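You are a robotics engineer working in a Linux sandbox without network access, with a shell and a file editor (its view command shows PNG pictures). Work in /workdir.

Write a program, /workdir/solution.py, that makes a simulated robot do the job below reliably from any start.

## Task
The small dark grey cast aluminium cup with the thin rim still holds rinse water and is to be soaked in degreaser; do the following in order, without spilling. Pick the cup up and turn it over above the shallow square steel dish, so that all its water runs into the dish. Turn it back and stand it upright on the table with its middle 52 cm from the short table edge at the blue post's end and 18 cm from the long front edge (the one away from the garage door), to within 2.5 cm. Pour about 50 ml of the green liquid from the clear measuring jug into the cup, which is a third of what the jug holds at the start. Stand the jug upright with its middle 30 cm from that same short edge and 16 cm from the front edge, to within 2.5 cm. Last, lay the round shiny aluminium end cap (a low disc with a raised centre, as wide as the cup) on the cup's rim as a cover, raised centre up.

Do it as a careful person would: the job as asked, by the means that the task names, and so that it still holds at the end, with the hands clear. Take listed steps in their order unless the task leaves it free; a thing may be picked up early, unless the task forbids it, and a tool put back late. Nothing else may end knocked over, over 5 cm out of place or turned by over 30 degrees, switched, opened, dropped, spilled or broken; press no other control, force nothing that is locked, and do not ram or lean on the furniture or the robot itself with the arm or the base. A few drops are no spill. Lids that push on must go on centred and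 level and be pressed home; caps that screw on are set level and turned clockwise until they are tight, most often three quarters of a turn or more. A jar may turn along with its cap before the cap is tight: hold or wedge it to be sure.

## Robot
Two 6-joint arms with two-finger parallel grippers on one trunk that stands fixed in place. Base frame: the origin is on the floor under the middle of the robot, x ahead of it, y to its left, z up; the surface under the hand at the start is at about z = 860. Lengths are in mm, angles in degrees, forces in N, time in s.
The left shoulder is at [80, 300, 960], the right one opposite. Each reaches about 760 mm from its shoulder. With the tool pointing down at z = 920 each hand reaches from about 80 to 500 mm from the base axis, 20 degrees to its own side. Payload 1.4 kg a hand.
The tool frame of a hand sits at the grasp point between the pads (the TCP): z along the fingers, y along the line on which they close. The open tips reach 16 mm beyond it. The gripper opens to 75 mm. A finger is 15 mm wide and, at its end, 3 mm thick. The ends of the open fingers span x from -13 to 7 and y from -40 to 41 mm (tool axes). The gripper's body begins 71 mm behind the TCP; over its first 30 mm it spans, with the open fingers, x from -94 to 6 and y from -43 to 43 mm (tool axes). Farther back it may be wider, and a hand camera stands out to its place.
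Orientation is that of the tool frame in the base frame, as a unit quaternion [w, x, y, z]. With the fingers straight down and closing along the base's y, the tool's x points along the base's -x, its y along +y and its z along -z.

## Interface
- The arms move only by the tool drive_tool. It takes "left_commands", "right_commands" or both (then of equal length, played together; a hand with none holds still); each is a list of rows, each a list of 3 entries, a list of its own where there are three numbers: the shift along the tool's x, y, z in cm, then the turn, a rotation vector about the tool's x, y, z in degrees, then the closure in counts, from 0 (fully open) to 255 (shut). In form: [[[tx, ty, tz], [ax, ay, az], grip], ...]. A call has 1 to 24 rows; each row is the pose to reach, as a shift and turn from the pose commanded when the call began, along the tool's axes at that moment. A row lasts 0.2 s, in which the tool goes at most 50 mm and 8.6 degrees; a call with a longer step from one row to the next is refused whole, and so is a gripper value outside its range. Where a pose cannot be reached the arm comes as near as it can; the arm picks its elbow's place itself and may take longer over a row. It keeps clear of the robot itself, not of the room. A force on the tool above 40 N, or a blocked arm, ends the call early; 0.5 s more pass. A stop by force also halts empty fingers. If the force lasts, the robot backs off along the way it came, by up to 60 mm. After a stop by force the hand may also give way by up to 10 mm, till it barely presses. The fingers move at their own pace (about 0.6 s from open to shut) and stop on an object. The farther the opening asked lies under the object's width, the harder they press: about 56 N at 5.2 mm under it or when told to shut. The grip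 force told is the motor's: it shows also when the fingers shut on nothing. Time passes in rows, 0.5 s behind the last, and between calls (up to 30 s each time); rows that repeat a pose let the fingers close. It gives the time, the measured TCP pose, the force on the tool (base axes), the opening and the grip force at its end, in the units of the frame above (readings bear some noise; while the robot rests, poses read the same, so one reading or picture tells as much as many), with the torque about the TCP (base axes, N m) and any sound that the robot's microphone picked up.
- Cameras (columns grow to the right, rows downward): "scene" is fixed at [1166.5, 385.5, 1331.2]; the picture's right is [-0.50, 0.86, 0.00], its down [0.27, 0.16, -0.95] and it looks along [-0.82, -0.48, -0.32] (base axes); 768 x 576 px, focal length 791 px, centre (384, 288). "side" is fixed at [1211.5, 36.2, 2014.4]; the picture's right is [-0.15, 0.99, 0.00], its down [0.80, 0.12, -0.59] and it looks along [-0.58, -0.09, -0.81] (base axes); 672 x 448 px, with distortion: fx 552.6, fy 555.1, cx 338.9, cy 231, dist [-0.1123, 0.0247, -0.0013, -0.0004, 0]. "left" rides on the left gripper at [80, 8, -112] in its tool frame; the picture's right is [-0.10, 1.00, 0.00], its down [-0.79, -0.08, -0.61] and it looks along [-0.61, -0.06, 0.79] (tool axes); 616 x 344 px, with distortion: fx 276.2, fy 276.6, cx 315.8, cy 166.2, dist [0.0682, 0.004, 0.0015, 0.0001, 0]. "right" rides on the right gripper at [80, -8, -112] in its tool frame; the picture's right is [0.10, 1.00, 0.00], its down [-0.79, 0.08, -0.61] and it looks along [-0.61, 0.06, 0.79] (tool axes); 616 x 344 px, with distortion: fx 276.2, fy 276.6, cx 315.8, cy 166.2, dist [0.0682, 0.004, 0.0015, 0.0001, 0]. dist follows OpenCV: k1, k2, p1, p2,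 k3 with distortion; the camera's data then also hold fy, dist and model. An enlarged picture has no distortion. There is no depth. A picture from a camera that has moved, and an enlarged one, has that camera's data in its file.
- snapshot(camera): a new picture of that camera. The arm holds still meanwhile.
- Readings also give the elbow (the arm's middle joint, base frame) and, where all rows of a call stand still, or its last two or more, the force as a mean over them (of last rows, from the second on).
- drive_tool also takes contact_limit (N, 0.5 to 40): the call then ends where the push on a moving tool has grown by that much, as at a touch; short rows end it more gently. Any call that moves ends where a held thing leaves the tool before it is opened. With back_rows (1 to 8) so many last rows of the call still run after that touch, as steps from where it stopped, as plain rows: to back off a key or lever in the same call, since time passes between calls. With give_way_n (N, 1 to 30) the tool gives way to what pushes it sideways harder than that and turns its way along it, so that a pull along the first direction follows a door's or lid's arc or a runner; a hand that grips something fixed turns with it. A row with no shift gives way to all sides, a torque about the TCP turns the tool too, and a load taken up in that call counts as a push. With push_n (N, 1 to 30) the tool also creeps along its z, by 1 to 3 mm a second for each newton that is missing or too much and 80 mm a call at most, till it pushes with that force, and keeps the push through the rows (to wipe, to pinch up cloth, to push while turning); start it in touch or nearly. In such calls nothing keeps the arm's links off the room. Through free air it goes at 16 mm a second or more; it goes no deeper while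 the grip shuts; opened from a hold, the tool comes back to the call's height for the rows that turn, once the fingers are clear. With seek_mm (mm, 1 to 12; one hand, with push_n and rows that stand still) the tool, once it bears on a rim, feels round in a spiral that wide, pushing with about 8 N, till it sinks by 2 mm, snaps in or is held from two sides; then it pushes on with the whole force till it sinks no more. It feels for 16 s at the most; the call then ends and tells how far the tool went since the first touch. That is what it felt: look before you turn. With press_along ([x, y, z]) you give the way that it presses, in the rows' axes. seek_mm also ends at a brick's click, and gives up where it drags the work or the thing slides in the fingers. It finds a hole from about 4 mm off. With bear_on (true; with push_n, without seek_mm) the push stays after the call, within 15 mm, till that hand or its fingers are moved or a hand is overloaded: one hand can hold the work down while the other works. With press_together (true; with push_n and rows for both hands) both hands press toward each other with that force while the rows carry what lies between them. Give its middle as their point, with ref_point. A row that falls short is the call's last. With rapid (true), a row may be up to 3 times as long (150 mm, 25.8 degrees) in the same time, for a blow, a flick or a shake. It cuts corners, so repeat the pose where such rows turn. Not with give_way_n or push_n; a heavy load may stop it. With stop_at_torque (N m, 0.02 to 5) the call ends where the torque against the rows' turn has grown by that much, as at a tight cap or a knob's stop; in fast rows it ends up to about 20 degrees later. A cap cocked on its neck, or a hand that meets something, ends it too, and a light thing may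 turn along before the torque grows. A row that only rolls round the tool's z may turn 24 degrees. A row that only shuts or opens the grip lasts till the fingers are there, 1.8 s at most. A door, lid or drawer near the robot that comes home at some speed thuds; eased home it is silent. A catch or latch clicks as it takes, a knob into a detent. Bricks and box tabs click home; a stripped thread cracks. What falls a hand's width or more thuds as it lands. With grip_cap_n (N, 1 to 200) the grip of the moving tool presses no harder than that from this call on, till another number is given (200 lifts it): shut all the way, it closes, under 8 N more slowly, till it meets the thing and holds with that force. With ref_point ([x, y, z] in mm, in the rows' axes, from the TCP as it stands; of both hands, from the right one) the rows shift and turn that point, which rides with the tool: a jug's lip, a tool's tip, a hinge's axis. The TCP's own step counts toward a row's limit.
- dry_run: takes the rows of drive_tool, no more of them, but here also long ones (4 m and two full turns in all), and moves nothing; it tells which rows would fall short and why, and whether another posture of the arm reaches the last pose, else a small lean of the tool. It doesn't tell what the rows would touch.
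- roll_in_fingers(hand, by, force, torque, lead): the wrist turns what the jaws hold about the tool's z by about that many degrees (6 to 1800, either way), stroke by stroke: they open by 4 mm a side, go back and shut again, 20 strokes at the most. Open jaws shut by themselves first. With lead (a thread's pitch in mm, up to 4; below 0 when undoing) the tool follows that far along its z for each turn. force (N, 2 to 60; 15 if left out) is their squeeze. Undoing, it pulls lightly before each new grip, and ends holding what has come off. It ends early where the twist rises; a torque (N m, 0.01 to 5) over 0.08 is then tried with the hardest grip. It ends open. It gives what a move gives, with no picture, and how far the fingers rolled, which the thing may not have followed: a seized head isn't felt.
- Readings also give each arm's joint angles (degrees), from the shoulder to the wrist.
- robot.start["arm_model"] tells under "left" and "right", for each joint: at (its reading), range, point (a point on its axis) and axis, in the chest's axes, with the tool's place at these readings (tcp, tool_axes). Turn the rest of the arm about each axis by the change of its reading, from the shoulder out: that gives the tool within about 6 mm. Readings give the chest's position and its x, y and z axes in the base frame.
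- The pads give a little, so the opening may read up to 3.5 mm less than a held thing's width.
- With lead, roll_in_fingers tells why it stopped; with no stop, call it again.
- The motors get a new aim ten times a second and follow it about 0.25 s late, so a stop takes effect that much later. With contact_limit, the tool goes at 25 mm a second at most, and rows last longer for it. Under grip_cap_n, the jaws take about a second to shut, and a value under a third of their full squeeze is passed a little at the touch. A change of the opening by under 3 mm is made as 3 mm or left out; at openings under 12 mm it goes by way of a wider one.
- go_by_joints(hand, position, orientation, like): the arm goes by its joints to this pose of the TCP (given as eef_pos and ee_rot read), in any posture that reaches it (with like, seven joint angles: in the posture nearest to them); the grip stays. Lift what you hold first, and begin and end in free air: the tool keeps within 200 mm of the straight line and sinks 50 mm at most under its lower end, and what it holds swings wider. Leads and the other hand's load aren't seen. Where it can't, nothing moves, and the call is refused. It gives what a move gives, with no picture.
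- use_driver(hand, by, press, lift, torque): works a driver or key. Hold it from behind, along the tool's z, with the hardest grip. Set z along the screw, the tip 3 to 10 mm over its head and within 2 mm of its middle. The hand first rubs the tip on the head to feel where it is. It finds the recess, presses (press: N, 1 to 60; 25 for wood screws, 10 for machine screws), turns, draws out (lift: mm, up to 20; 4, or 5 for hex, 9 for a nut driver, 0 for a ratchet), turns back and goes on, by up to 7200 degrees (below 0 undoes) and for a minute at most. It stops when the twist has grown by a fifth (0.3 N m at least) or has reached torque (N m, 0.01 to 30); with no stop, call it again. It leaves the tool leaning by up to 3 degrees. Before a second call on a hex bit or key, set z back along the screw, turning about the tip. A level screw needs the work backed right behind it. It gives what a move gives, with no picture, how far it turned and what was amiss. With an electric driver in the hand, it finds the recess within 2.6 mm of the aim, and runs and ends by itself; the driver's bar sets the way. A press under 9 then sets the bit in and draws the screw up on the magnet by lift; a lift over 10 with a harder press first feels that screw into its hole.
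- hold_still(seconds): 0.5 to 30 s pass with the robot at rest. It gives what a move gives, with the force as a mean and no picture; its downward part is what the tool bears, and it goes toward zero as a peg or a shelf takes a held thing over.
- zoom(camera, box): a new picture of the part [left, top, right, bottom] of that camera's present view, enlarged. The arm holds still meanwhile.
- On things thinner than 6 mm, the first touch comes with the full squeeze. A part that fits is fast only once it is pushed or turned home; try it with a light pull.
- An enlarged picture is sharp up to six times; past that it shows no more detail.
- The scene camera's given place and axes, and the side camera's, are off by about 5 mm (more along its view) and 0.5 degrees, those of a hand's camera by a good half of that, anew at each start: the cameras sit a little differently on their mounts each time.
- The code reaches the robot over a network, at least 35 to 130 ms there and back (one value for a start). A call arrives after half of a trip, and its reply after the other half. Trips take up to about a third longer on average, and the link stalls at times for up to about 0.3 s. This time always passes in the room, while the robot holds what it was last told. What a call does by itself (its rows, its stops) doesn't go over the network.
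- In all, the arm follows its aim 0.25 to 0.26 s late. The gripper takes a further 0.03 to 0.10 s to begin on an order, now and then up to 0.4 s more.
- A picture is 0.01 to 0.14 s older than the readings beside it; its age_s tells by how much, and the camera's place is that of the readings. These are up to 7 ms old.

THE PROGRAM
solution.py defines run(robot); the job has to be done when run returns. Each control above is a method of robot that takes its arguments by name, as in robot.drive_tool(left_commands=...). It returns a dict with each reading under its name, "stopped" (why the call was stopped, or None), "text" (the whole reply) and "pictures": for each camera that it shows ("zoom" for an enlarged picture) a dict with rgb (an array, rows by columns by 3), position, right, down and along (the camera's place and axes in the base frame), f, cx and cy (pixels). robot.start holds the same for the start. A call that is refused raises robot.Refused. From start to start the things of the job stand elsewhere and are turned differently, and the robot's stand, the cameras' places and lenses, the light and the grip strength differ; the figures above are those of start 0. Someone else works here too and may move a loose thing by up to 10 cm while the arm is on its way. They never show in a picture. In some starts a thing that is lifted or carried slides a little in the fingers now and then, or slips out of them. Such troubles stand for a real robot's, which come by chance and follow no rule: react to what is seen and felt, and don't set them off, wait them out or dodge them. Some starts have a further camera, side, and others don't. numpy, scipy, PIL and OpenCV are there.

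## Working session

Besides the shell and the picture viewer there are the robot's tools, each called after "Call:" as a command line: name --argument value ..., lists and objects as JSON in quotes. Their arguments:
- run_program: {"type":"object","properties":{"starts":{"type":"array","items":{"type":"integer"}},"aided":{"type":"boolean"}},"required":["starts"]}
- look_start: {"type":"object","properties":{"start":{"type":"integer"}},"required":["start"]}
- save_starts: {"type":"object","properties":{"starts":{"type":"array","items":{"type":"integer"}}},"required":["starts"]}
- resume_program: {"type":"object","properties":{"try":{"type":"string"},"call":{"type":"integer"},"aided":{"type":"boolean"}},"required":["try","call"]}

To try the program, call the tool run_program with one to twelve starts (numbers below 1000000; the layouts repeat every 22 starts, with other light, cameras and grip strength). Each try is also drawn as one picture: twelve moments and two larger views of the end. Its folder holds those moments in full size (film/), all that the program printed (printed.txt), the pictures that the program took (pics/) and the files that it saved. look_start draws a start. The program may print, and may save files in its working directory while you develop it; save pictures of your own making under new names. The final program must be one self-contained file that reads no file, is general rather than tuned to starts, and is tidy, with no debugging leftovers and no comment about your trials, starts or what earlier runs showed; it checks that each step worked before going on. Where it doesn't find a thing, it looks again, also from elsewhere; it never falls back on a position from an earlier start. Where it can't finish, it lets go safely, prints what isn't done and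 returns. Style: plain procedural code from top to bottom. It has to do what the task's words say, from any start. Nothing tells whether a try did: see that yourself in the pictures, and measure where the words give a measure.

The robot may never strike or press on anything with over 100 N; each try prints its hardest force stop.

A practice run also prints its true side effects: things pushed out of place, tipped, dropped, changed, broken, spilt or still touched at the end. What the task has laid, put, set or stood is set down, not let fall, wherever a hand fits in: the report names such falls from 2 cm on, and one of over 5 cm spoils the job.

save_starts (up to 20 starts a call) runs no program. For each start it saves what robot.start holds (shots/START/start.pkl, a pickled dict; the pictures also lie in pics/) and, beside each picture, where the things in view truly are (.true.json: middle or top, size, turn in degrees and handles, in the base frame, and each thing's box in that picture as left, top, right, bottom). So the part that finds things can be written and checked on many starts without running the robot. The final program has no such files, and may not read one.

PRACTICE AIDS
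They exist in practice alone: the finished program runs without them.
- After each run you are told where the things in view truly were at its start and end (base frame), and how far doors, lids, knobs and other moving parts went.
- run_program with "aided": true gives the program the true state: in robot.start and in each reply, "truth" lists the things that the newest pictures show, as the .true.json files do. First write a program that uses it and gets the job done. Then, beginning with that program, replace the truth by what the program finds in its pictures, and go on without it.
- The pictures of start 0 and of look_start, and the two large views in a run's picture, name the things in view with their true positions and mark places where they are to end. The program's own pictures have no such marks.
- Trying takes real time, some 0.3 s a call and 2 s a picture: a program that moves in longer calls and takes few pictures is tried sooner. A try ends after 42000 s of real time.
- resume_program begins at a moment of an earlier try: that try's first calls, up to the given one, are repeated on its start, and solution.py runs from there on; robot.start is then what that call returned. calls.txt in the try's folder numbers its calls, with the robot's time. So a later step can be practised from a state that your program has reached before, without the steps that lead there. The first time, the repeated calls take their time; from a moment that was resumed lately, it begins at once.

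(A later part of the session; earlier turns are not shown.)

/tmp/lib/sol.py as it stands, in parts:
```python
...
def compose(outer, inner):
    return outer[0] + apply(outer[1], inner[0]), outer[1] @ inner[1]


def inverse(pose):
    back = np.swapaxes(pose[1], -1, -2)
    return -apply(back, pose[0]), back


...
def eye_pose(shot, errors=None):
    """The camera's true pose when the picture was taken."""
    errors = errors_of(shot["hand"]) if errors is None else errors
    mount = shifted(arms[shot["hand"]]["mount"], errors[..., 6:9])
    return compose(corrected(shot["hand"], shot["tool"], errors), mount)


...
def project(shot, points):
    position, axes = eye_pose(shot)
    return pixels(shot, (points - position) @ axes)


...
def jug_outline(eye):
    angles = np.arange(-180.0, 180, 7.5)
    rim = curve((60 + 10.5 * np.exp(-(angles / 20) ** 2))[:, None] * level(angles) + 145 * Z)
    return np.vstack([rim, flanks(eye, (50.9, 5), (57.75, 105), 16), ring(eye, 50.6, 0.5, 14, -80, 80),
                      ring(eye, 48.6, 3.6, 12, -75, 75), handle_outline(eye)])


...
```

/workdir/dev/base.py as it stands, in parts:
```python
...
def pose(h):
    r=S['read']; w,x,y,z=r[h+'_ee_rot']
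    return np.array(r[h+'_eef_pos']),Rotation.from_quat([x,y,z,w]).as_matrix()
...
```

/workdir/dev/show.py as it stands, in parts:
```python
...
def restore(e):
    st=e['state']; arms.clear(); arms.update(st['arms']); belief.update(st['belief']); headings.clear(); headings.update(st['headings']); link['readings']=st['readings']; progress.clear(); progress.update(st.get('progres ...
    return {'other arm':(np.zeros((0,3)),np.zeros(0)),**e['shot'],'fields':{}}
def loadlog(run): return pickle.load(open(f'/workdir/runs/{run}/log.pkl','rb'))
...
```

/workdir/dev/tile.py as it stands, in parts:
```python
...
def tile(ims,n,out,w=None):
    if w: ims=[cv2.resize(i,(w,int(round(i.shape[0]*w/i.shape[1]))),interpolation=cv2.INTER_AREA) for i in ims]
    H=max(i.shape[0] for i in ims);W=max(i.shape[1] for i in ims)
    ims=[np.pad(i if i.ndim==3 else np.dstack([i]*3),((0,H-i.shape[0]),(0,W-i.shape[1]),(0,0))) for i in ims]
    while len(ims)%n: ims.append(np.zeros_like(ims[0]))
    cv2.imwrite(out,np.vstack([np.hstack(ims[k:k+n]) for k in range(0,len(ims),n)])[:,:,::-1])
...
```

```bash
cd /workdir/dev; tail -12 ../runs/012_start0/dev.txt | cut -c1-200; echo; tail -14 ../runs/012_start6/dev.txt | cut -c1-260; echo; cut -c1-250 ../runs/012_start3/dev.txt
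```

```text
[10 14.4]  fit 0 finger at [379.2, 299.6, 1113.8] moved [-1.2, 0.7, -1.0] [0.0, 0.0, 0.0] q 0.83 seen 1.00
[18 23.6]  fit 4 finger at [350.8, -124.3, 1103.3] moved [3.6, 1.9, -3.1] [0.0, 0.0, 0.0] q 0.83 seen 1.00
[21 27.6]  fit 9 jug at [583.4, 106.5, 861.0] moved [3.4, -0.5, 1.0] [0.0, 0.0, 0.0] q 0.42 seen 0.96
[21 27.6]  fit 9 jug at [582.5, 106.7, 861.7] moved [-1.0, 0.2, 0.7] [0.0, 0.0, 0.8] q 0.42 seen 0.96
[21 27.6] TROUBLE the left arm has no clear way

[61 71.2] plan [26.0, -15.0, 55.0] -70.65 130.00 [83.0, 83.0, 77.0, 77.0, 71.0, 65.0, 53.0, 47.0, 35.0, 35.0, 35.0, 47.0, 59.0, 83.0]
[69 87.7]  fit 29 dish at [544.5, -179.8, 853.9] moved [2.2, -3.2, -6.1] [-0.0, -0.0, 1.1] q 0.68 seen 0.53
[71 87.7]  fit 31 cup at [532.8, -145.9, 888.7] moved [0.2, 1.2, 0.9] [-0.2, -1.8, -0.0] q 0.71 seen 0.55
[71 87.7] over dish right tcp [532.0, -146.4, 925.5] err [-0.5, -0.2, -0.6] [0.3, 0.2, 0.1] slack [-0.2, 0.3, -0.8, -0.6, -1.3, -0.0] F [-2.7, -1.7, -1.2] T [0.03, 0.07, 0.0] open 62.50 54.60
[71 87.7]       cup est [532.8, -145.9, 888.7] tilt 2.01 truth {'centre': [532.0, -146.0, 916.0], 'yaw': -32.0, 'tilt': 2, 'foot_top_z': [887.0, 945.0]} est centre [531.9, -146.1, 916.2]
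[72 92.9] tilt 35 right tcp [532.2, -148.7, 925.6] err [1.0, -5.0, -10.5] [-2.0, 0.9, -0.5] slack [-0.1, 0.4, -1.0, -0.4, -1.5, 0.1] F [-7.7, -2.5, -4.8] T [-0.11, -0.12, 0.03] open 62.50 54.20
[72 92.9]       cup est [524.4, -129.7, 895.1] tilt 33.39 truth {'centre': [529.0, -143.0, 919.0], 'yaw': -27.0, 'tilt': 34, 'foot_top_z': [871.0, 966.0]} est centre [529.9, -143.8, 918.0]
[77 100.2] tilt 60 right tcp [535.9, -151.5, 934.9] err [3.4, -3.9, 5.4] [-1.3, -1.4, -0.4] slack [-0.1, -0.4, -0.7, -0.7, -0.5, 0.2] F [4.0, 0.5, 0.2] T [-0.11, 0.07, -0.02] open 62.40 54.20
[77 100.2]       cup est [525.6, -121.7, 915.9] tilt 58.36 truth {'centre': [533.0, -143.0, 932.0], 'yaw': -13.0, 'tilt': 59, 'foot_top_z': [879.0, 984.0]} est centre [533.0, -143.9, 930.4]
[81 105.5] tilt 80 right tcp [536.6, -155.4, 922.4] err [1.5, -0.7, 1.4] [-1.1, -0.9, -0.2] slack [-0.1, -0.0, -0.5, -0.6, 0.4, 0.3] F [-1.2, 1.0, 0.2] T [-0.1, 0.01, -0.04] open 62.40 53.50
[81 105.5]       cup est [524.4, -121.4, 915.5] tilt 78.65 truth {'centre': [533.0, -146.0, 923.0], 'yaw': 7.0, 'tilt': 79, 'foot_top_z': [874.0, 972.0]} est centre [533.2, -146.9, 920.9]
[85 110.7] tilt 100 right tcp [539.8, -165.2, 926.6] err [1.3, -0.8, -0.7] [-0.8, -0.5, -0.4] slack [-0.2, 0.3, -0.6, -0.3, 1.1, 0.3] F [-6.0, 1.8, -1.3] T [-0.08, 0.02, -0.05] open 62.40 53.20
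[85 110.7]       cup est [527.6, -131.0, 932.8] tilt 99.06 truth {'centre': [537.0, -155.0, 931.0], 'yaw': 31.0, 'tilt': 100, 'foot_top_z': [883.0, 980.0]} est centre [536.5, -156.7, 928.4]
[88 110.7] TROUBLE the right arm cannot reach that far

[10 13.6]  fit 0 finger at [380.1, 297.5, 1106.4] moved [1.5, -0.4, -2.2] [0.0, 0.0, 0.0] q 0.80 seen 1.00
[18 22.5]  fit 4 finger at [338.9, -131.5, 1110.9] moved [-2.7, -2.1, 1.5] [0.0, 0.0, 0.0] q 0.83 seen 1.00
[21 25.7]  fit 9 jug at [493.4, 303.5, 858.2] moved [4.4, -0.5, -1.8] [0.0, 0.0, 0.0] q 0.52 seen 0.89
[21 25.7]  fit 9 jug at [493.1, 303.4, 858.3] moved [-0.2, -0.1, 0.1] [0.0, 0.0, 0.4] q 0.53 seen 0.89
[25 34.5]  fit 11 dish at [462.7, -185.3, 852.9] moved [8.7, 0.7, -7.1] [0.0, 0.0, -2.5] q 0.76 seen 1.00
[28 40.3]  fit 13 cup at [558.9, 12.3, 869.4] moved [-3.6, -1.2, 9.4] [0.0, 0.0, 0.0] q 0.73 seen 1.00
[31 44.0]  fit 15 cap at [592.2, -102.8, 865.2] moved [-5.3, -0.8, 5.2] [0.0, 0.0, 0.0] q 0.70 seen 1.00
[31 44.0] corner [3.0, -6.0] jug [4.5 1.4] dish [0.6 0.9] cup [3.9 2.2] cap [ 4.9 -1.7]
[37 49.9]  fit 17 cup at [559.9, 13.3, 861.7] moved [-2.0, -1.9, 1.7] [0.0, 0.0, 0.0] q 0.71 seen 1.00
[44 56.1]  fit 19 cup at [559.7, 12.1, 859.8] moved [-0.7, -2.4, -0.2] [0.0, 0.0, 0.0] q 0.70 seen 1.00
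[48 59.1]  fit 21 cup at [560.1, 11.8, 859.3] moved [0.2, -1.6, -0.7] [0.0, 0.0, 0.0] q 0.73 seen 0.97
[51 60.8]  fit 23 cup at [559.6, 11.9, 860.5] moved [-0.0, -0.6, 0.6] [1.4, -0.1, -0.0] q 0.78 seen 0.54
[58 67.4]  fit 25 cup at [559.3, 11.1, 880.1] moved [0.5, -0.1, -0.2] [-1.8, -0.7, -0.0] q 0.76 seen 0.57
[58 67.4] picked right tcp [559.9, 13.0, 918.6] err [0.8, -0.1, 0.8] [0.1, -0.1, -0.1] slack [-0.0, -1.6, -0.2, -1.8, -0.1, 0.1] F [4.2, 3.5, 0.0] T [-0.11, 0.11, -0.04] open 61.60 58.40
[58 67.4]       cup est [559.3, 11.1, 880.1] tilt 0.53 truth {'centre': [558.0, 12.0, 907.0], 'yaw': -92.0, 'tilt': 0, 'foot_top_z': [879.0, 934.0]} est centre [559.1, 11.2, 907.6]
[58 67.4] plan [26.0, -15.0, 55.0] -79.11 130.00 [83.0, 83.0, 77.0, 77.0, 71.0, 65.0, 53.0, 47.0, 35.0, 35.0, 41.0, 59.0, 77.0, 89.0]
[66 84.6]  fit 27 dish at [458.9, -183.7, 856.7] moved [2.7, 3.5, -3.3] [-0.0, -0.0, 0.6] q 0.53 seen 0.60
[68 84.6]  fit 29 cup at [450.9, -155.0, 885.9] moved [0.3, 1.1, -1.2] [3.9, 0.0, -0.0] q 0.68 seen 0.55
[68 84.6] over dish right tcp [452.4, -156.8, 925.6] err [-0.7, -0.4, -0.8] [-0.2, 0.2, 0.0] slack [-0.1, 0.2, -0.6, 0.0, -1.5, 0.1] F [-2.4, -3.2, -1.7] T [0.07, 0.04, 0.02] open 61.60 58.20
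[68 84.6]       cup est [450.9, -155.0, 885.9] tilt 4.03 truth {'centre': [452.0, -158.0, 915.0], 'yaw': -174.0, 'tilt': 1, 'foot_top_z': [886.0, 943.0]} est centre [450.9, -157.0, 913.3]
[69 90.1] tilt 35 right tcp [452.1, -157.7, 932.9] err [0.8, -4.1, -6.2] [-2.2, 0.8, -0.6] slack [-0.1, 0.2, -0.6, -0.1, -1.5, 0.1] F [5.1, 2.7, -0.8] T [-0.05, 0.02, -0.02] open 61.60 57.30
[69 90.1]       cup est [446.1, -137.4, 899.2] tilt 33.04 truth {'centre': [449.0, -152.0, 924.0], 'yaw': -173.0, 'tilt': 30, 'foot_top_z': [883.0, 965.0]} est centre [449.2, -152.1, 922.3]
[74 97.2] tilt 60 right tcp [452.3, -163.1, 931.4] err [-0.1, -4.3, -0.6] [-1.4, -0.2, -0.3] slack [-0.2, -0.7, -0.1, -0.7, -0.4, -0.0] F [2.0, 1.2, -1.1] T [-0.05, 0.03, -0.02] open 61.60 57.80
[74 97.2]       cup est [444.5, -130.4, 910.1] tilt 58.55 truth {'centre': [449.0, -154.0, 927.0], 'yaw': -172.0, 'tilt': 55, 'foot_top_z': [883.0, 970.0]} est centre [448.8, -153.5, 924.4]
[78 102.5] tilt 80 right tcp [455.7, -168.7, 924.6] err [1.8, -1.8, 2.0] [-0.9, -1.1, -0.2] slack [-0.2, -0.5, -0.2, -0.8, 0.5, 0.1] F [-1.1, 1.1, 0.5] T [-0.1, 0.0, -0.02] open 61.60 57.50
[78 102.5]       cup est [447.0, -130.8, 916.3] tilt 78.91 truth {'centre': [452.0, -158.0, 925.0], 'yaw': -170.0, 'tilt': 76, 'foot_top_z': [886.0, 964.0]} est centre [451.9, -157.3, 921.6]
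[82 107.9] tilt 100 right tcp [456.6, -177.6, 933.6] err [0.6, -0.2, -0.3] [-0.8, -0.6, -0.0] slack [-0.2, -0.1, -0.3, -0.5, 1.1, 0.2] F [-3.4, 2.8, -0.3] T [-0.13, 0.02, -0.03] open 61.60 57.40
[82 107.9]       cup est [447.5, -139.3, 939.2] tilt 99.14 truth {'centre': [454.0, -166.0, 938.0], 'yaw': -168.0, 'tilt': 96, 'foot_top_z': [902.0, 974.0]} est centre [452.6, -165.9, 934.9]
[86 112.2] tilt 130.0 right tcp [460.7, -195.7, 984.1] err [1.4, -0.8, 1.8] [-0.4, -0.6, -0.2] slack [-0.3, 0.1, -0.4, -0.2, 1.5, 0.2] F [-0.5, 1.1, -0.6] T [-0.1, 0.0, -0.03] open 61.60 57.00
[86 112.2]       cup est [453.0, -165.4, 1008.9] tilt 129.46 truth {'centre': [459.0, -187.0, 995.0], 'yaw': -166.0, 'tilt': 126, 'foot_top_z': [952.0, 1038.0]} est centre [457.1, -186.2, 991.4]
[96 126.8]  fit 46 cup at [452.4, -157.8, 888.2] moved [0.4, -0.3, -0.0] [0.2, -0.8, -0.0] q 0.69 seen 0.55
[105 143.8]  fit 48 cup at [522.4, -8.3, 884.8] moved [-0.5, -0.9, 0.4] [-2.3, -1.5, 0.0] q 0.78 seen 0.57
[110 147.8]  fit 50 cup at [523.9, -7.1, 870.2] moved [0.5, -0.7, 1.2] [1.1, -2.7, 0.0] q 0.79 seen 0.56
[117 156.4]  fit 52 cup at [523.3, -5.7, 860.4] moved [0.3, -0.6, 0.4] [0.0, 0.0, 0.0] q 0.66 seen 1.00
[117 156.4] corner [3.0, -6.0] jug [4.5 0.8] dish [-0.7  1.5] cup [ 1.4 -0.6] cap [ 3.1 -1.2]
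[120 160.2]  fit 54 dish at [457.5, -190.3, 863.6] moved [0.2, -4.8, 3.6] [-0.0, -0.0, -0.3] q 0.78 seen 1.00
[123 163.1]  fit 56 cup at [520.3, -3.4, 863.5] moved [-3.1, 1.0, 3.5] [0.0, 0.0, 0.0] q 0.72 seen 1.00
[128 169.6]  fit 58 jug at [492.7, 300.4, 865.6] moved [-0.5, -1.9, 5.6] [0.0, 0.0, 0.8] q 0.50 seen 0.69
[135 175.9]  fit 60 jug at [491.3, 302.1, 862.0] moved [-1.8, 1.1, 2.0] [-0.0, 0.0, -2.0] q 0.49 seen 0.63
[141 184.4]  fit 62 jug at [493.6, 301.5, 861.2] moved [1.5, 0.2, 1.1] [-0.4, -1.0, -0.2] q 0.41 seen 0.16
[148 191.3]  fit 64 jug at [491.4, 298.6, 877.4] moved [0.6, -0.1, -0.3] [-0.6, 3.2, 1.2] q 0.46 seen 0.13
[148 191.3] picked left tcp [495.2, 205.2, 952.4] err [0.2, -0.7, 0.4] [-0.1, -0.0, -0.2] slack [0.0, -1.4, -1.0, -3.6, 1.3, 1.5] F [2.7, -0.8, -2.9] T [-0.3, 0.1, -0.08] open 9.60 58.00
[148 191.3]       jug est [491.4, 298.6, 877.4] tilt 3.37 truth {'centre': [493.0, 286.0, 948.0], 'yaw': -86.0, 'tilt': 2, 'foot_top_z': [871.0, 1024.0], 'handles': [[499.0, 206.0, 958.0]]} est centre [495.2, 285.8, 950.3]
[149 196.6] plan 26.78 27.04 [166.0, 160.0, 151.0, 148.0, 142.0, 136.0, 130.0, 121.0, 112.0, 103.0, 94.0, 82.0, 76.0, 73.0, 73.0, 73.0, 73.0, 70.0]
[154 216.1]  right tcp [482.9, -133.9, 1096.6] err [-0.4, -4.0, 2.9] [-0.3, -0.1, -0.6] slack [0.0, 0.0, 0.0, 0.0, 0.0, 0.0] F [-6.7, -2.3, -4.7] T [-0.06, 0.03, -0.04] open 75.00 0.20
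[155 216.1] eye [-16.5, -235.2, 316.3]
[157 216.1]  fit 67 cup at [524.8, -4.8, 864.1] moved [2.1, -1.8, 4.1] [0.0, 0.0, 0.0] q 0.66 seen 1.00
[160 217.6]  fit 69 jug at [422.3, -46.9, 877.0] moved [-0.9, 6.6, -6.1] [-1.2, 0.2, 3.0] q 0.55 seen 0.63
[160 217.6] tilt 0 left tcp [337.5, -96.0, 955.2] err [0.5, 0.1, 1.0] [-0.1, -0.1, -0.0] slack [-0.0, -0.6, -0.8, -4.2, 0.4, 1.8] F [0.2, 0.0, -0.6] T [-0.1, 0.27, 0.04] open 9.60 58.20
[160 217.6]       jug est [422.3, -46.9, 877.0] tilt 1.30 truth {'centre': [407.0, -58.0, 949.0], 'yaw': -150.0, 'tilt': 1, 'foot_top_z': [874.0, 1023.0], 'handles': [[337.0, -98.0, 956.0]]} est centre [409.4, -52.7, 949.7]
[167 226.8]  fit 71 jug at [387.5, -70.0, 903.1] moved [1.1, 3.1, -1.7] [0.4, -0.0, 2.0] q 0.45 seen 0.68
[167 226.8] tilt 35 left tcp [354.3, -91.2, 1024.7] err [0.5, -0.6, 1.6] [-0.2, 0.0, -0.1] slack [0.1, -0.6, -1.4, -3.2, -0.6, 0.7] F [-0.6, -0.4, -2.3] T [-0.09, 0.18, 0.0] open 9.60 58.10
[167 226.8]       jug est [387.5, -70.0, 903.1] tilt 34.87 truth {'centre': [411.0, -64.0, 974.0], 'yaw': -152.0, 'tilt': 35, 'foot_top_z': [865.0, 1083.0], 'handles': [[356.0, -93.0, 1026.0]]} est centre [413.1, -56.2, 971.2]
[170 232.1]  fit 73 jug at [380.2, -74.7, 917.2] moved [0.8, 0.6, 1.3] [0.4, -0.1, -0.6] q 0.44 seen 0.66
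[170 232.1] tilt 52 left tcp [377.2, -78.6, 1043.6] err [-0.5, 0.2, 0.1] [0.2, -0.8, 0.1] slack [0.1, -0.6, -1.4, -3.2, -0.6, 0.7] F [-3.9, 3.0, -4.0] T [0.0, 0.09, 0.05] open 9.60 57.30
[170 232.1]       jug est [380.2, -74.7, 917.2] tilt 51.00 truth {'centre': [420.0, -62.0, 978.0], 'yaw': -155.0, 'tilt': 51, 'foot_top_z': [864.0, 1091.0], 'handles': [[379.0, -81.0, 1045.0]]} est centre [422.3, -54.1, 974.5]
[176 238.2]  fit 75 jug at [377.4, -73.1, 921.5] moved [0.8, 4.9, -1.8] [2.2, 1.5, 2.2] q 0.46 seen 0.69
[176 238.2] tilt 59 left tcp [389.0, -73.3, 1049.1] err [0.8, -0.3, 0.3] [-0.1, -0.1, 0.1] slack [0.2, -0.4, -1.4, -3.0, -0.7, -0.4] F [-2.3, 0.3, -1.6] T [-0.01, 0.13, 0.01] open 9.60 58.20
[176 238.2]       jug est [377.4, -73.1, 921.5] tilt 59.26 truth {'centre': [424.0, -60.0, 978.0], 'yaw': -155.0, 'tilt': 59, 'foot_top_z': [865.0, 1090.0], 'handles': [[392.0, -75.0, 1050.0]]} est centre [426.2, -48.4, 971.5]
[183 245.1]  fit 77 jug at [375.2, -76.1, 920.3] moved [-0.1, 1.2, -0.6] [0.5, 0.4, 0.3] q 0.43 seen 0.68
[187 248.2] tilt 60 left tcp [383.8, -72.5, 1049.7] err [-1.4, -0.1, -3.0] [0.8, 0.2, 0.3] slack [0.0, -1.0, -1.0, -2.2, -0.5, 0.0] F [0.7, -0.1, -3.1] T [0.03, 0.09, 0.05] open 9.60 58.20
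[187 248.2]       jug est [373.5, -75.8, 921.6] tilt 59.85 truth {'centre': [420.0, -64.0, 978.0], 'yaw': -162.0, 'tilt': 60, 'foot_top_z': [863.0, 1093.0], 'handles': [[387.0, -74.0, 1051.0]]} est centre [422.9, -51.3, 970.9]
[190 253.3] tilt 62 left tcp [385.9, -69.9, 1058.0] err [-3.1, 0.7, 1.3] [-0.1, -0.5, -0.5] slack [0.1, -0.9, -1.1, -3.0, -0.8, -0.4] F [-4.5, 1.5, -3.6] T [-0.02, 0.02, 0.05] open 9.60 57.60
[190 253.3]       jug est [373.0, -77.0, 930.2] tilt 61.64 truth {'centre': [421.0, -64.0, 985.0], 'yaw': -165.0, 'tilt': 62, 'foot_top_z': [870.0, 1101.0], 'handles': [[389.0, -72.0, 1059.0]]} est centre [423.7, -51.7, 977.8]
[193 258.3] tilt 64 left tcp [391.9, -68.6, 1060.8] err [-0.9, -0.0, 0.4] [0.2, 0.1, -0.1] slack [0.1, -0.6, -1.3, -2.9, -0.5, -0.6] F [-4.4, 1.3, -2.9] T [-0.02, 0.09, 0.04] open 9.60 58.30
[193 258.3]       jug est [373.9, -77.2, 933.7] tilt 64.00 truth {'centre': [424.0, -64.0, 987.0], 'yaw': -165.0, 'tilt': 64, 'foot_top_z': [873.0, 1101.0], 'handles': [[395.0, -71.0, 1062.0]]} est centre [426.3, -51.1, 979.0]
[196 262.3] tilt 65 left tcp [393.8, -67.7, 1063.3] err [-1.0, -0.1, 1.0] [-0.1, -0.1, -0.1] slack [0.2, -0.5, -1.3, -3.2, -0.5, -0.7] F [-5.1, 2.0, -1.9] T [0.04, 0.1, 0.03] open 9.60 58.10
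[196 262.3]       jug est [374.4, -77.9, 936.6] tilt 64.92 truth {'centre': [425.0, -64.0, 989.0], 'yaw': -166.0, 'tilt': 65, 'foot_top_z': [875.0, 1103.0], 'handles': [[397.0, -69.0, 1065.0]]} est centre [427.3, -51.2, 980.9]
[199 266.3] tilt 66 left tcp [395.8, -66.2, 1064.6] err [-1.0, 0.3, -0.0] [0.1, 0.2, -0.1] slack [0.2, -0.5, -1.3, -3.1, -0.5, -0.7] F [-1.7, -0.5, -2.7] T [-0.01, 0.03, -0.02] open 9.60 58.20
[199 266.3]       jug est [373.6, -76.9, 938.4] tilt 66.12 truth {'centre': [425.0, -63.0, 990.0], 'yaw': -166.0, 'tilt': 66, 'foot_top_z': [877.0, 1103.0], 'handles': [[399.0, -68.0, 1066.0]]} est centre [427.5, -50.0, 981.5]
[202 270.3] tilt 67 left tcp [398.3, -65.4, 1066.4] err [-0.6, 0.1, -0.7] [-0.1, 0.1, -0.2] slack [0.2, -0.4, -1.4, -3.3, -0.4, -0.7] F [-4.0, 1.3, -1.2] T [0.01, 0.07, 0.03] open 9.60 57.80
[202 270.3]       jug est [374.4, -77.6, 940.5] tilt 67.11 truth {'centre': [427.0, -63.0, 991.0], 'yaw': -167.0, 'tilt': 67, 'foot_top_z': [878.0, 1104.0], 'handles': [[401.0, -67.0, 1067.0]]} est centre [428.9, -50.2, 982.6]
[205 274.3] tilt 68 left tcp [401.0, -63.7, 1069.1] err [-0.0, 0.8, -0.2] [0.1, -0.0, 0.1] slack [0.2, -0.4, -1.5, -3.0, -0.3, -0.6] F [-5.6, 2.4, -4.0] T [-0.01, 0.05, 0.07] open 9.60 58.40
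[205 274.3]       jug est [375.4, -76.5, 943.7] tilt 67.94 truth {'centre': [428.0, -61.0, 993.0], 'yaw': -166.0, 'tilt': 68, 'foot_top_z': [881.0, 1106.0], 'handles': [[404.0, -66.0, 1070.0]]} est centre [430.3, -48.7, 984.9]
[209 278.4] tilt 69 left tcp [402.8, -63.4, 1071.7] err [-0.3, -0.1, 0.1] [-0.2, -0.2, -0.3] slack [0.2, -0.3, -1.5, -3.1, -0.4, -0.7] F [-3.1, 1.7, -3.1] T [0.0, 0.07, 0.08] open 9.60 58.00
[209 278.4]       jug est [375.5, -77.6, 946.8] tilt 68.91 truth {'centre': [429.0, -62.0, 996.0], 'yaw': -168.0, 'tilt': 69, 'foot_top_z': [884.0, 1108.0], 'handles': [[406.0, -65.0, 1073.0]]} est centre [431.2, -49.7, 986.9]
[212 282.5] tilt 70 left tcp [405.1, -62.0, 1074.7] err [-0.2, 0.3, 0.8] [-0.3, -0.2, -0.0] slack [0.2, -0.4, -1.5, -2.9, -0.2, -0.6] F [-3.9, 1.2, -2.5] T [0.03, 0.1, 0.04] open 9.60 57.70
[212 282.5]       jug est [376.0, -77.5, 950.3] tilt 69.95 truth {'centre': [431.0, -62.0, 998.0], 'yaw': -169.0, 'tilt': 70, 'foot_top_z': [887.0, 1110.0], 'handles': [[408.0, -64.0, 1076.0]]} est centre [432.1, -49.0, 989.3]
[215 286.5] tilt 71 left tcp [407.0, -61.9, 1077.4] err [-0.6, -0.8, 1.4] [-0.2, -0.6, 0.2] slack [0.2, -0.4, -1.6, -2.6, -0.2, -0.5] F [-5.0, 2.8, -2.2] T [0.01, 0.03, 0.04] open 9.60 57.90
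[215 286.5]       jug est [376.8, -78.4, 953.5] tilt 70.56 truth {'centre': [432.0, -62.0, 1001.0], 'yaw': -170.0, 'tilt': 70, 'foot_top_z': [890.0, 1112.0], 'handles': [[410.0, -64.0, 1079.0]]} est centre [433.1, -49.3, 991.7]
[219 290.8] tilt 72 left tcp [409.9, -59.6, 1079.7] err [0.1, 0.5, 1.5] [-0.1, -0.5, -0.2] slack [0.2, -0.3, -1.7, -2.4, -0.4, -0.6] F [-5.0, 2.0, -3.1] T [0.01, 0.0, 0.04] open 9.60 57.70
[219 290.8]       jug est [377.5, -76.5, 956.4] tilt 71.59 truth {'centre': [433.0, -60.0, 1003.0], 'yaw': -170.0, 'tilt': 71, 'foot_top_z': [892.0, 1113.0], 'handles': [[413.0, -62.0, 1081.0]]} est centre [434.7, -47.6, 993.5]
[230 310.8]  fit 94 jug at [421.8, -57.1, 875.6] moved [-2.3, -4.0, -4.8] [2.3, -0.4, 0.5] q 0.46 seen 0.70
[230 310.8] back left tcp [329.9, -100.7, 953.7] err [0.7, 0.0, -1.9] [-0.1, -0.2, 0.2] slack [-0.1, -1.5, -0.8, -3.6, 0.4, 1.7] F [1.1, -1.4, -5.2] T [-0.19, 0.21, 0.02] open 9.60 58.40
[230 310.8]       jug est [421.8, -57.1, 875.6] tilt 2.28 truth {'centre': [404.0, -73.0, 947.0], 'yaw': -159.0, 'tilt': 1, 'foot_top_z': [874.0, 1021.0], 'handles': [[329.0, -102.0, 954.0]]} est centre [407.8, -66.7, 947.6]
[231 310.8] TROUBLE the right arm has no clear way
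```

```bash
cd /workdir/dev; python show.py 012_start3 | tr ' ' '\n' | sed -n '28,100p' | tr '\n' ' '; python show.py 012_start3 3 616 68 69 73 77 82 85 86 88 90 91 92 94; cp /tmp/a.png /tmp/b.png; python show.py 012_start3 3 616 33 35 36 38 39 41 42 44 54
```

```text
27:sight/enlarge/shoot 28:check_seat/look/shoot 29:check_seat/enlarge/shoot 30:emptyscene 31:<module>/run/shoot 32:run/enlarge/shoot 33:emptyscene 34:<module>/run/shoot 35:run/enlarge/shoot 36:emptyscene 37:<module>/run/shoot 38:run/enlarge/shoot 39:emptyscene 40:<module>/run/shoot 41:run/enlarge/shoot 42:emptyscene 43:<module>/run/shoot 44:run/enlarge/shoot 45:check_seat/look/shoot 46:check_seat/enlarge/shoot 47:check_seat/look/shoot 48:check_seat/enlarge/shoot 49:check_seat/look/shoot 50:check_seat/enlarge/shoot 51:sight/look/shoot 52:sight/enlarge/shoot 53:sight/look/shoot 54:sight/enlarge/shoot 55:sight/look/shoot 56:sight/enlarge/shoot 57:sight/look/shoot 58:sight/enlarge/shoot 59:sight/look/shoot 60:sight/enlarge/shoot 61:check_seat/look/shoot 62:check_seat/enlarge/shoot 63:check_seat/look/shoot 64:check_seat/enlarge/shoot 65:run/look/shoot 66:sight/look/shoot 67:sight/enlarge/shoot 68:check_seat/look/shoot 69:check_seat/enlarge/shoot 70:check_seat/look/shoot 71:check_seat/enlarge/shoot 72:check_seat/look/shoot 73:check_seat/enlarge/shoot 74:check_seat/look/shoot 75:check_seat/enlarge/shoot 76:check_seat/look/shoot 77:check_seat/enlarge/shoot 78:run/look/shoot 79:run/enlarge/shoot 80:run/enlarge/shoot 81:run/enlarge/shoot 82:run/enlarge/shoot 83:run/enlarge/shoot 84:run/enlarge/shoot 85:run/enlarge/shoot 86:pourscene 87:run/enlarge/shoot 88:run/enlarge/shoot 89:run/enlarge/shoot 90:pourscene 91:run/enlarge/shoot 92:run/enlarge/shoot 93:check_seat/look/shoot 94:check_seat/enlarge/shoot 95:run/enlarge/shoot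 
```

View /tmp/b.png

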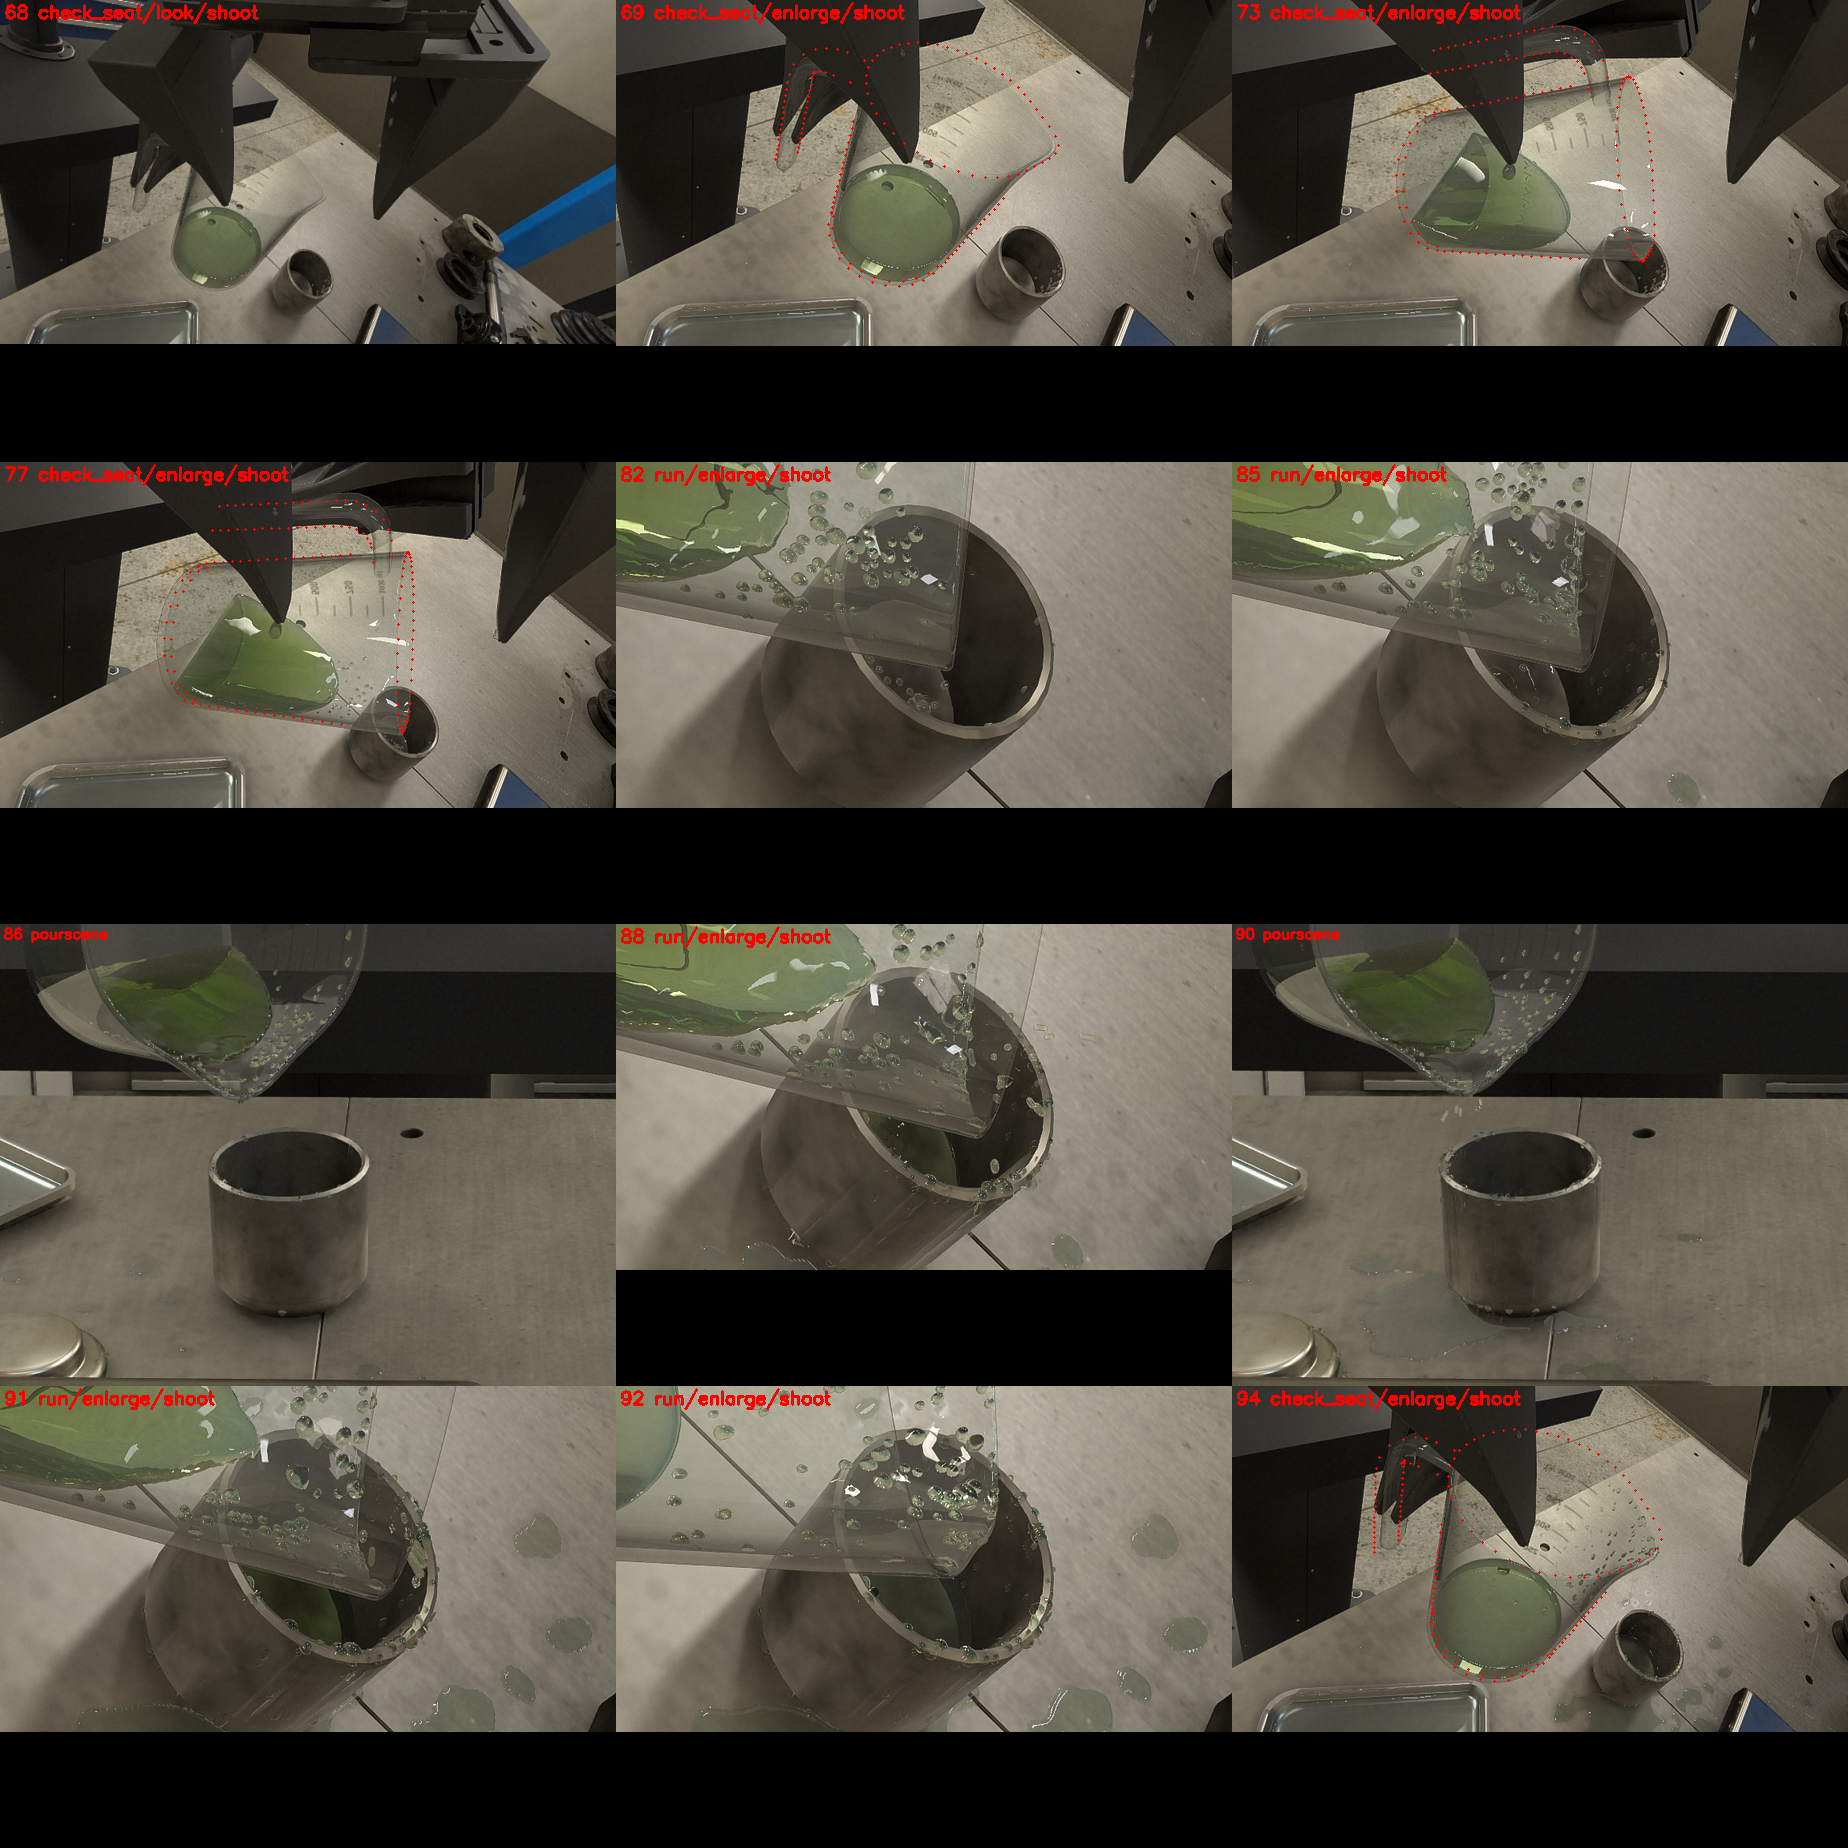

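View /tmp/a.png

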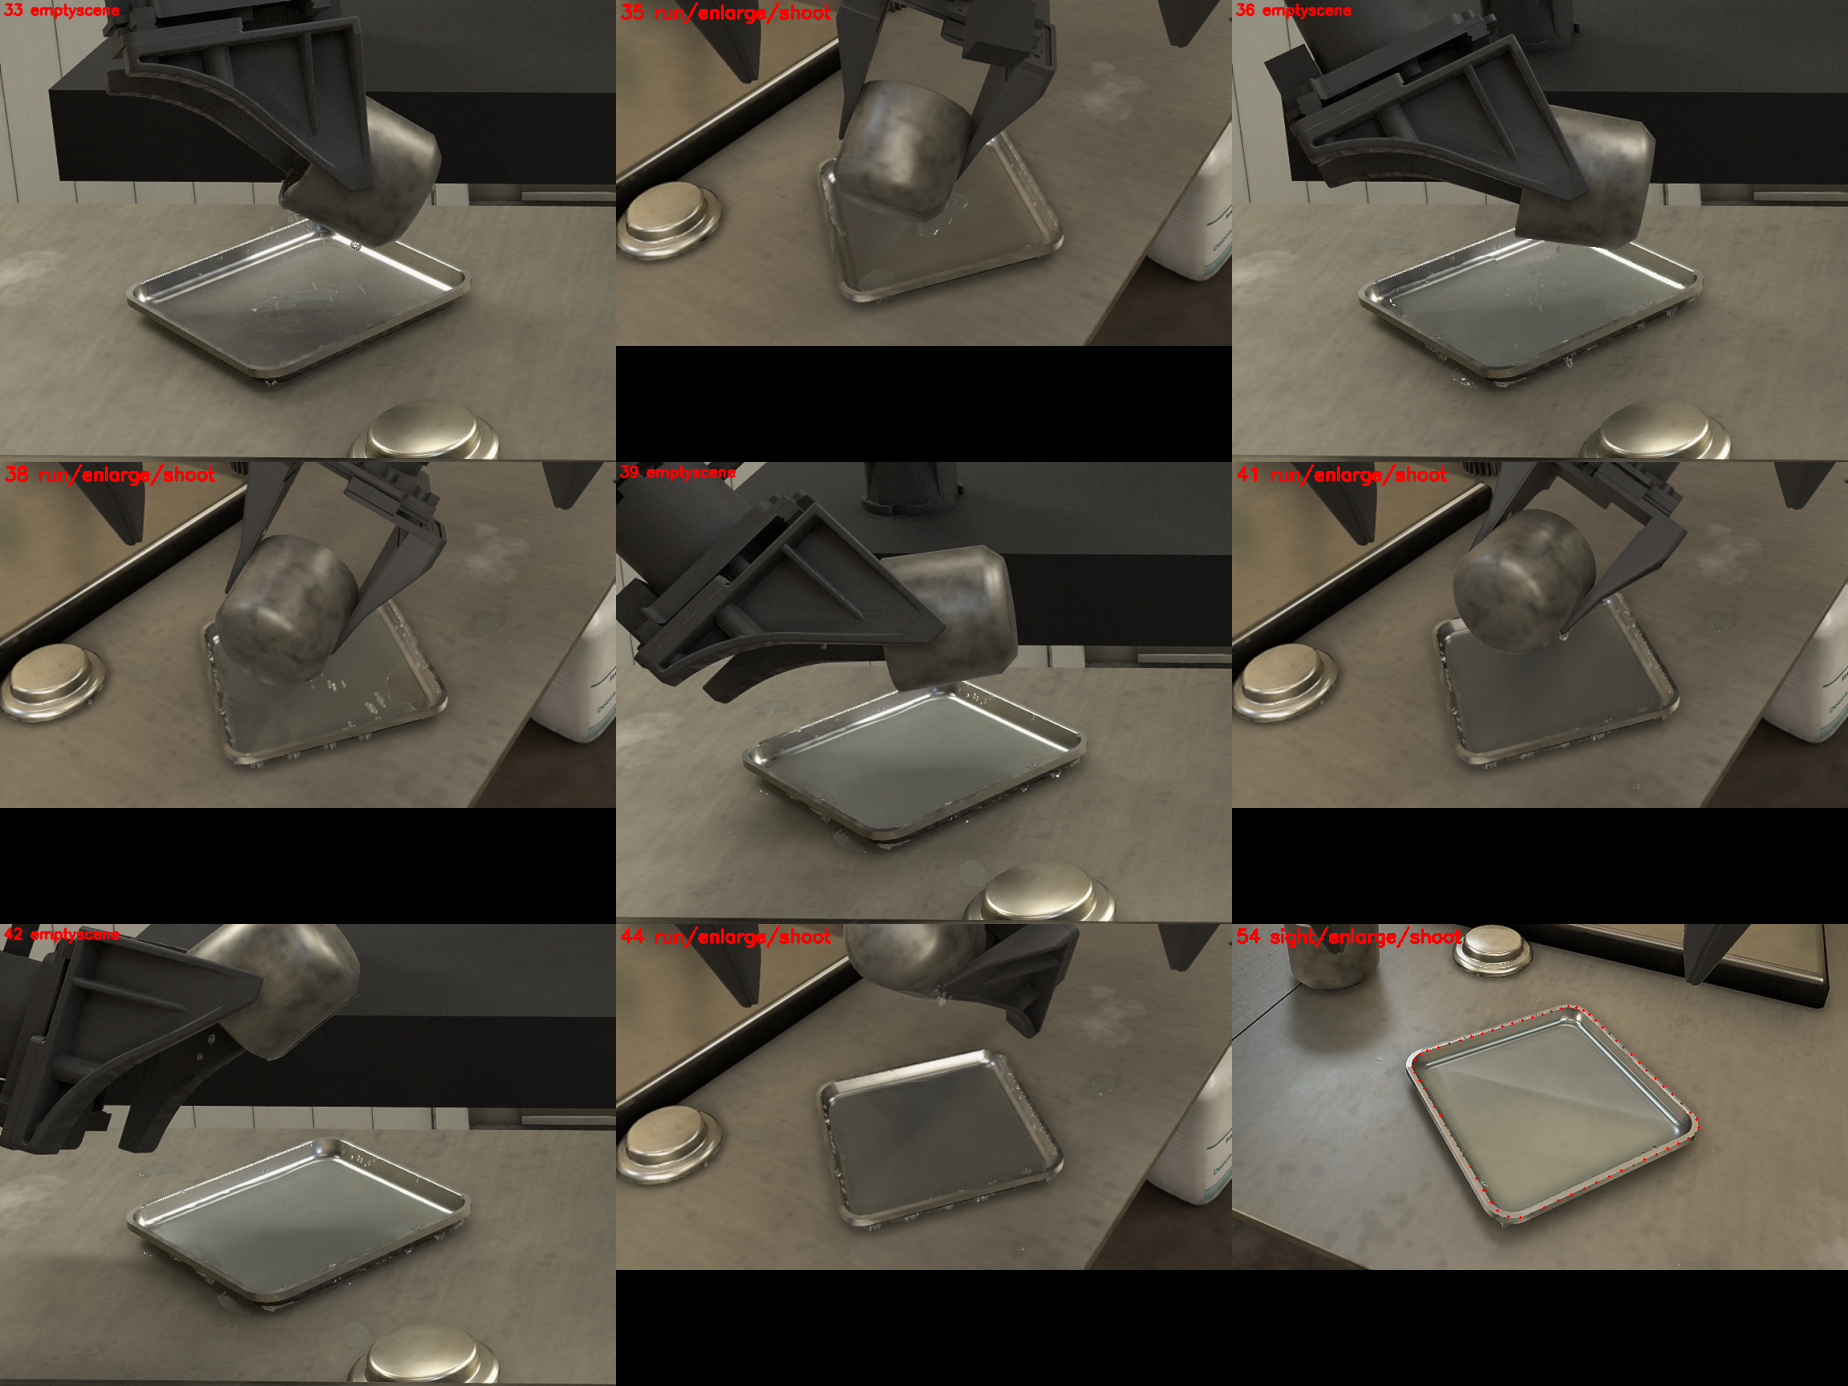

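```bash
cd /workdir/dev; python - <<'E'
from show import *
ims=[]
for run,i in (('012_start3',9),('012_start0',9),('012_start3',77),('012_start3',58)):
    e=loadlog(run)['log'][i]; k=restore(e); print(k['rgb'].shape,k['f'])
    f=e['fits'][-1]; pose=compose(eye_pose(k),f[1]); L=jug_outline(compose(inverse(pose),eye_pose(k))[0]); uv=project(k,pose[0]+L[:,:3]@pose[1].T)
    lo=np.maximum(uv.min(0)-15,0).astype(int); hi=(uv.max(0)+15).astype(int); sc=880/max(hi-lo)
    g=k['rgb'][lo[1]:hi[1],lo[0]:hi[0]]; g=cv2.resize(g,None,fx=sc,fy=sc,interpolation=cv2.INTER_CUBIC)
    g=np.clip((g.astype(float)-np.percentile(g,15))*255/(np.percentile(g,97)-np.percentile(g,15)),0,255).astype(np.uint8)
    for u,v in (uv-lo)*sc: cv2.circle(g,(int(u),int(v)),1,(255,0,0),-1)
    ims.append(g[::-1,::-1].copy())
tile(ims,2,'/tmp/a.png')
E
```

```text
(346, 616, 3) 425.4
(346, 616, 3) 427.4
(346, 616, 3) 408.3
(346, 616, 3) 435.9
```

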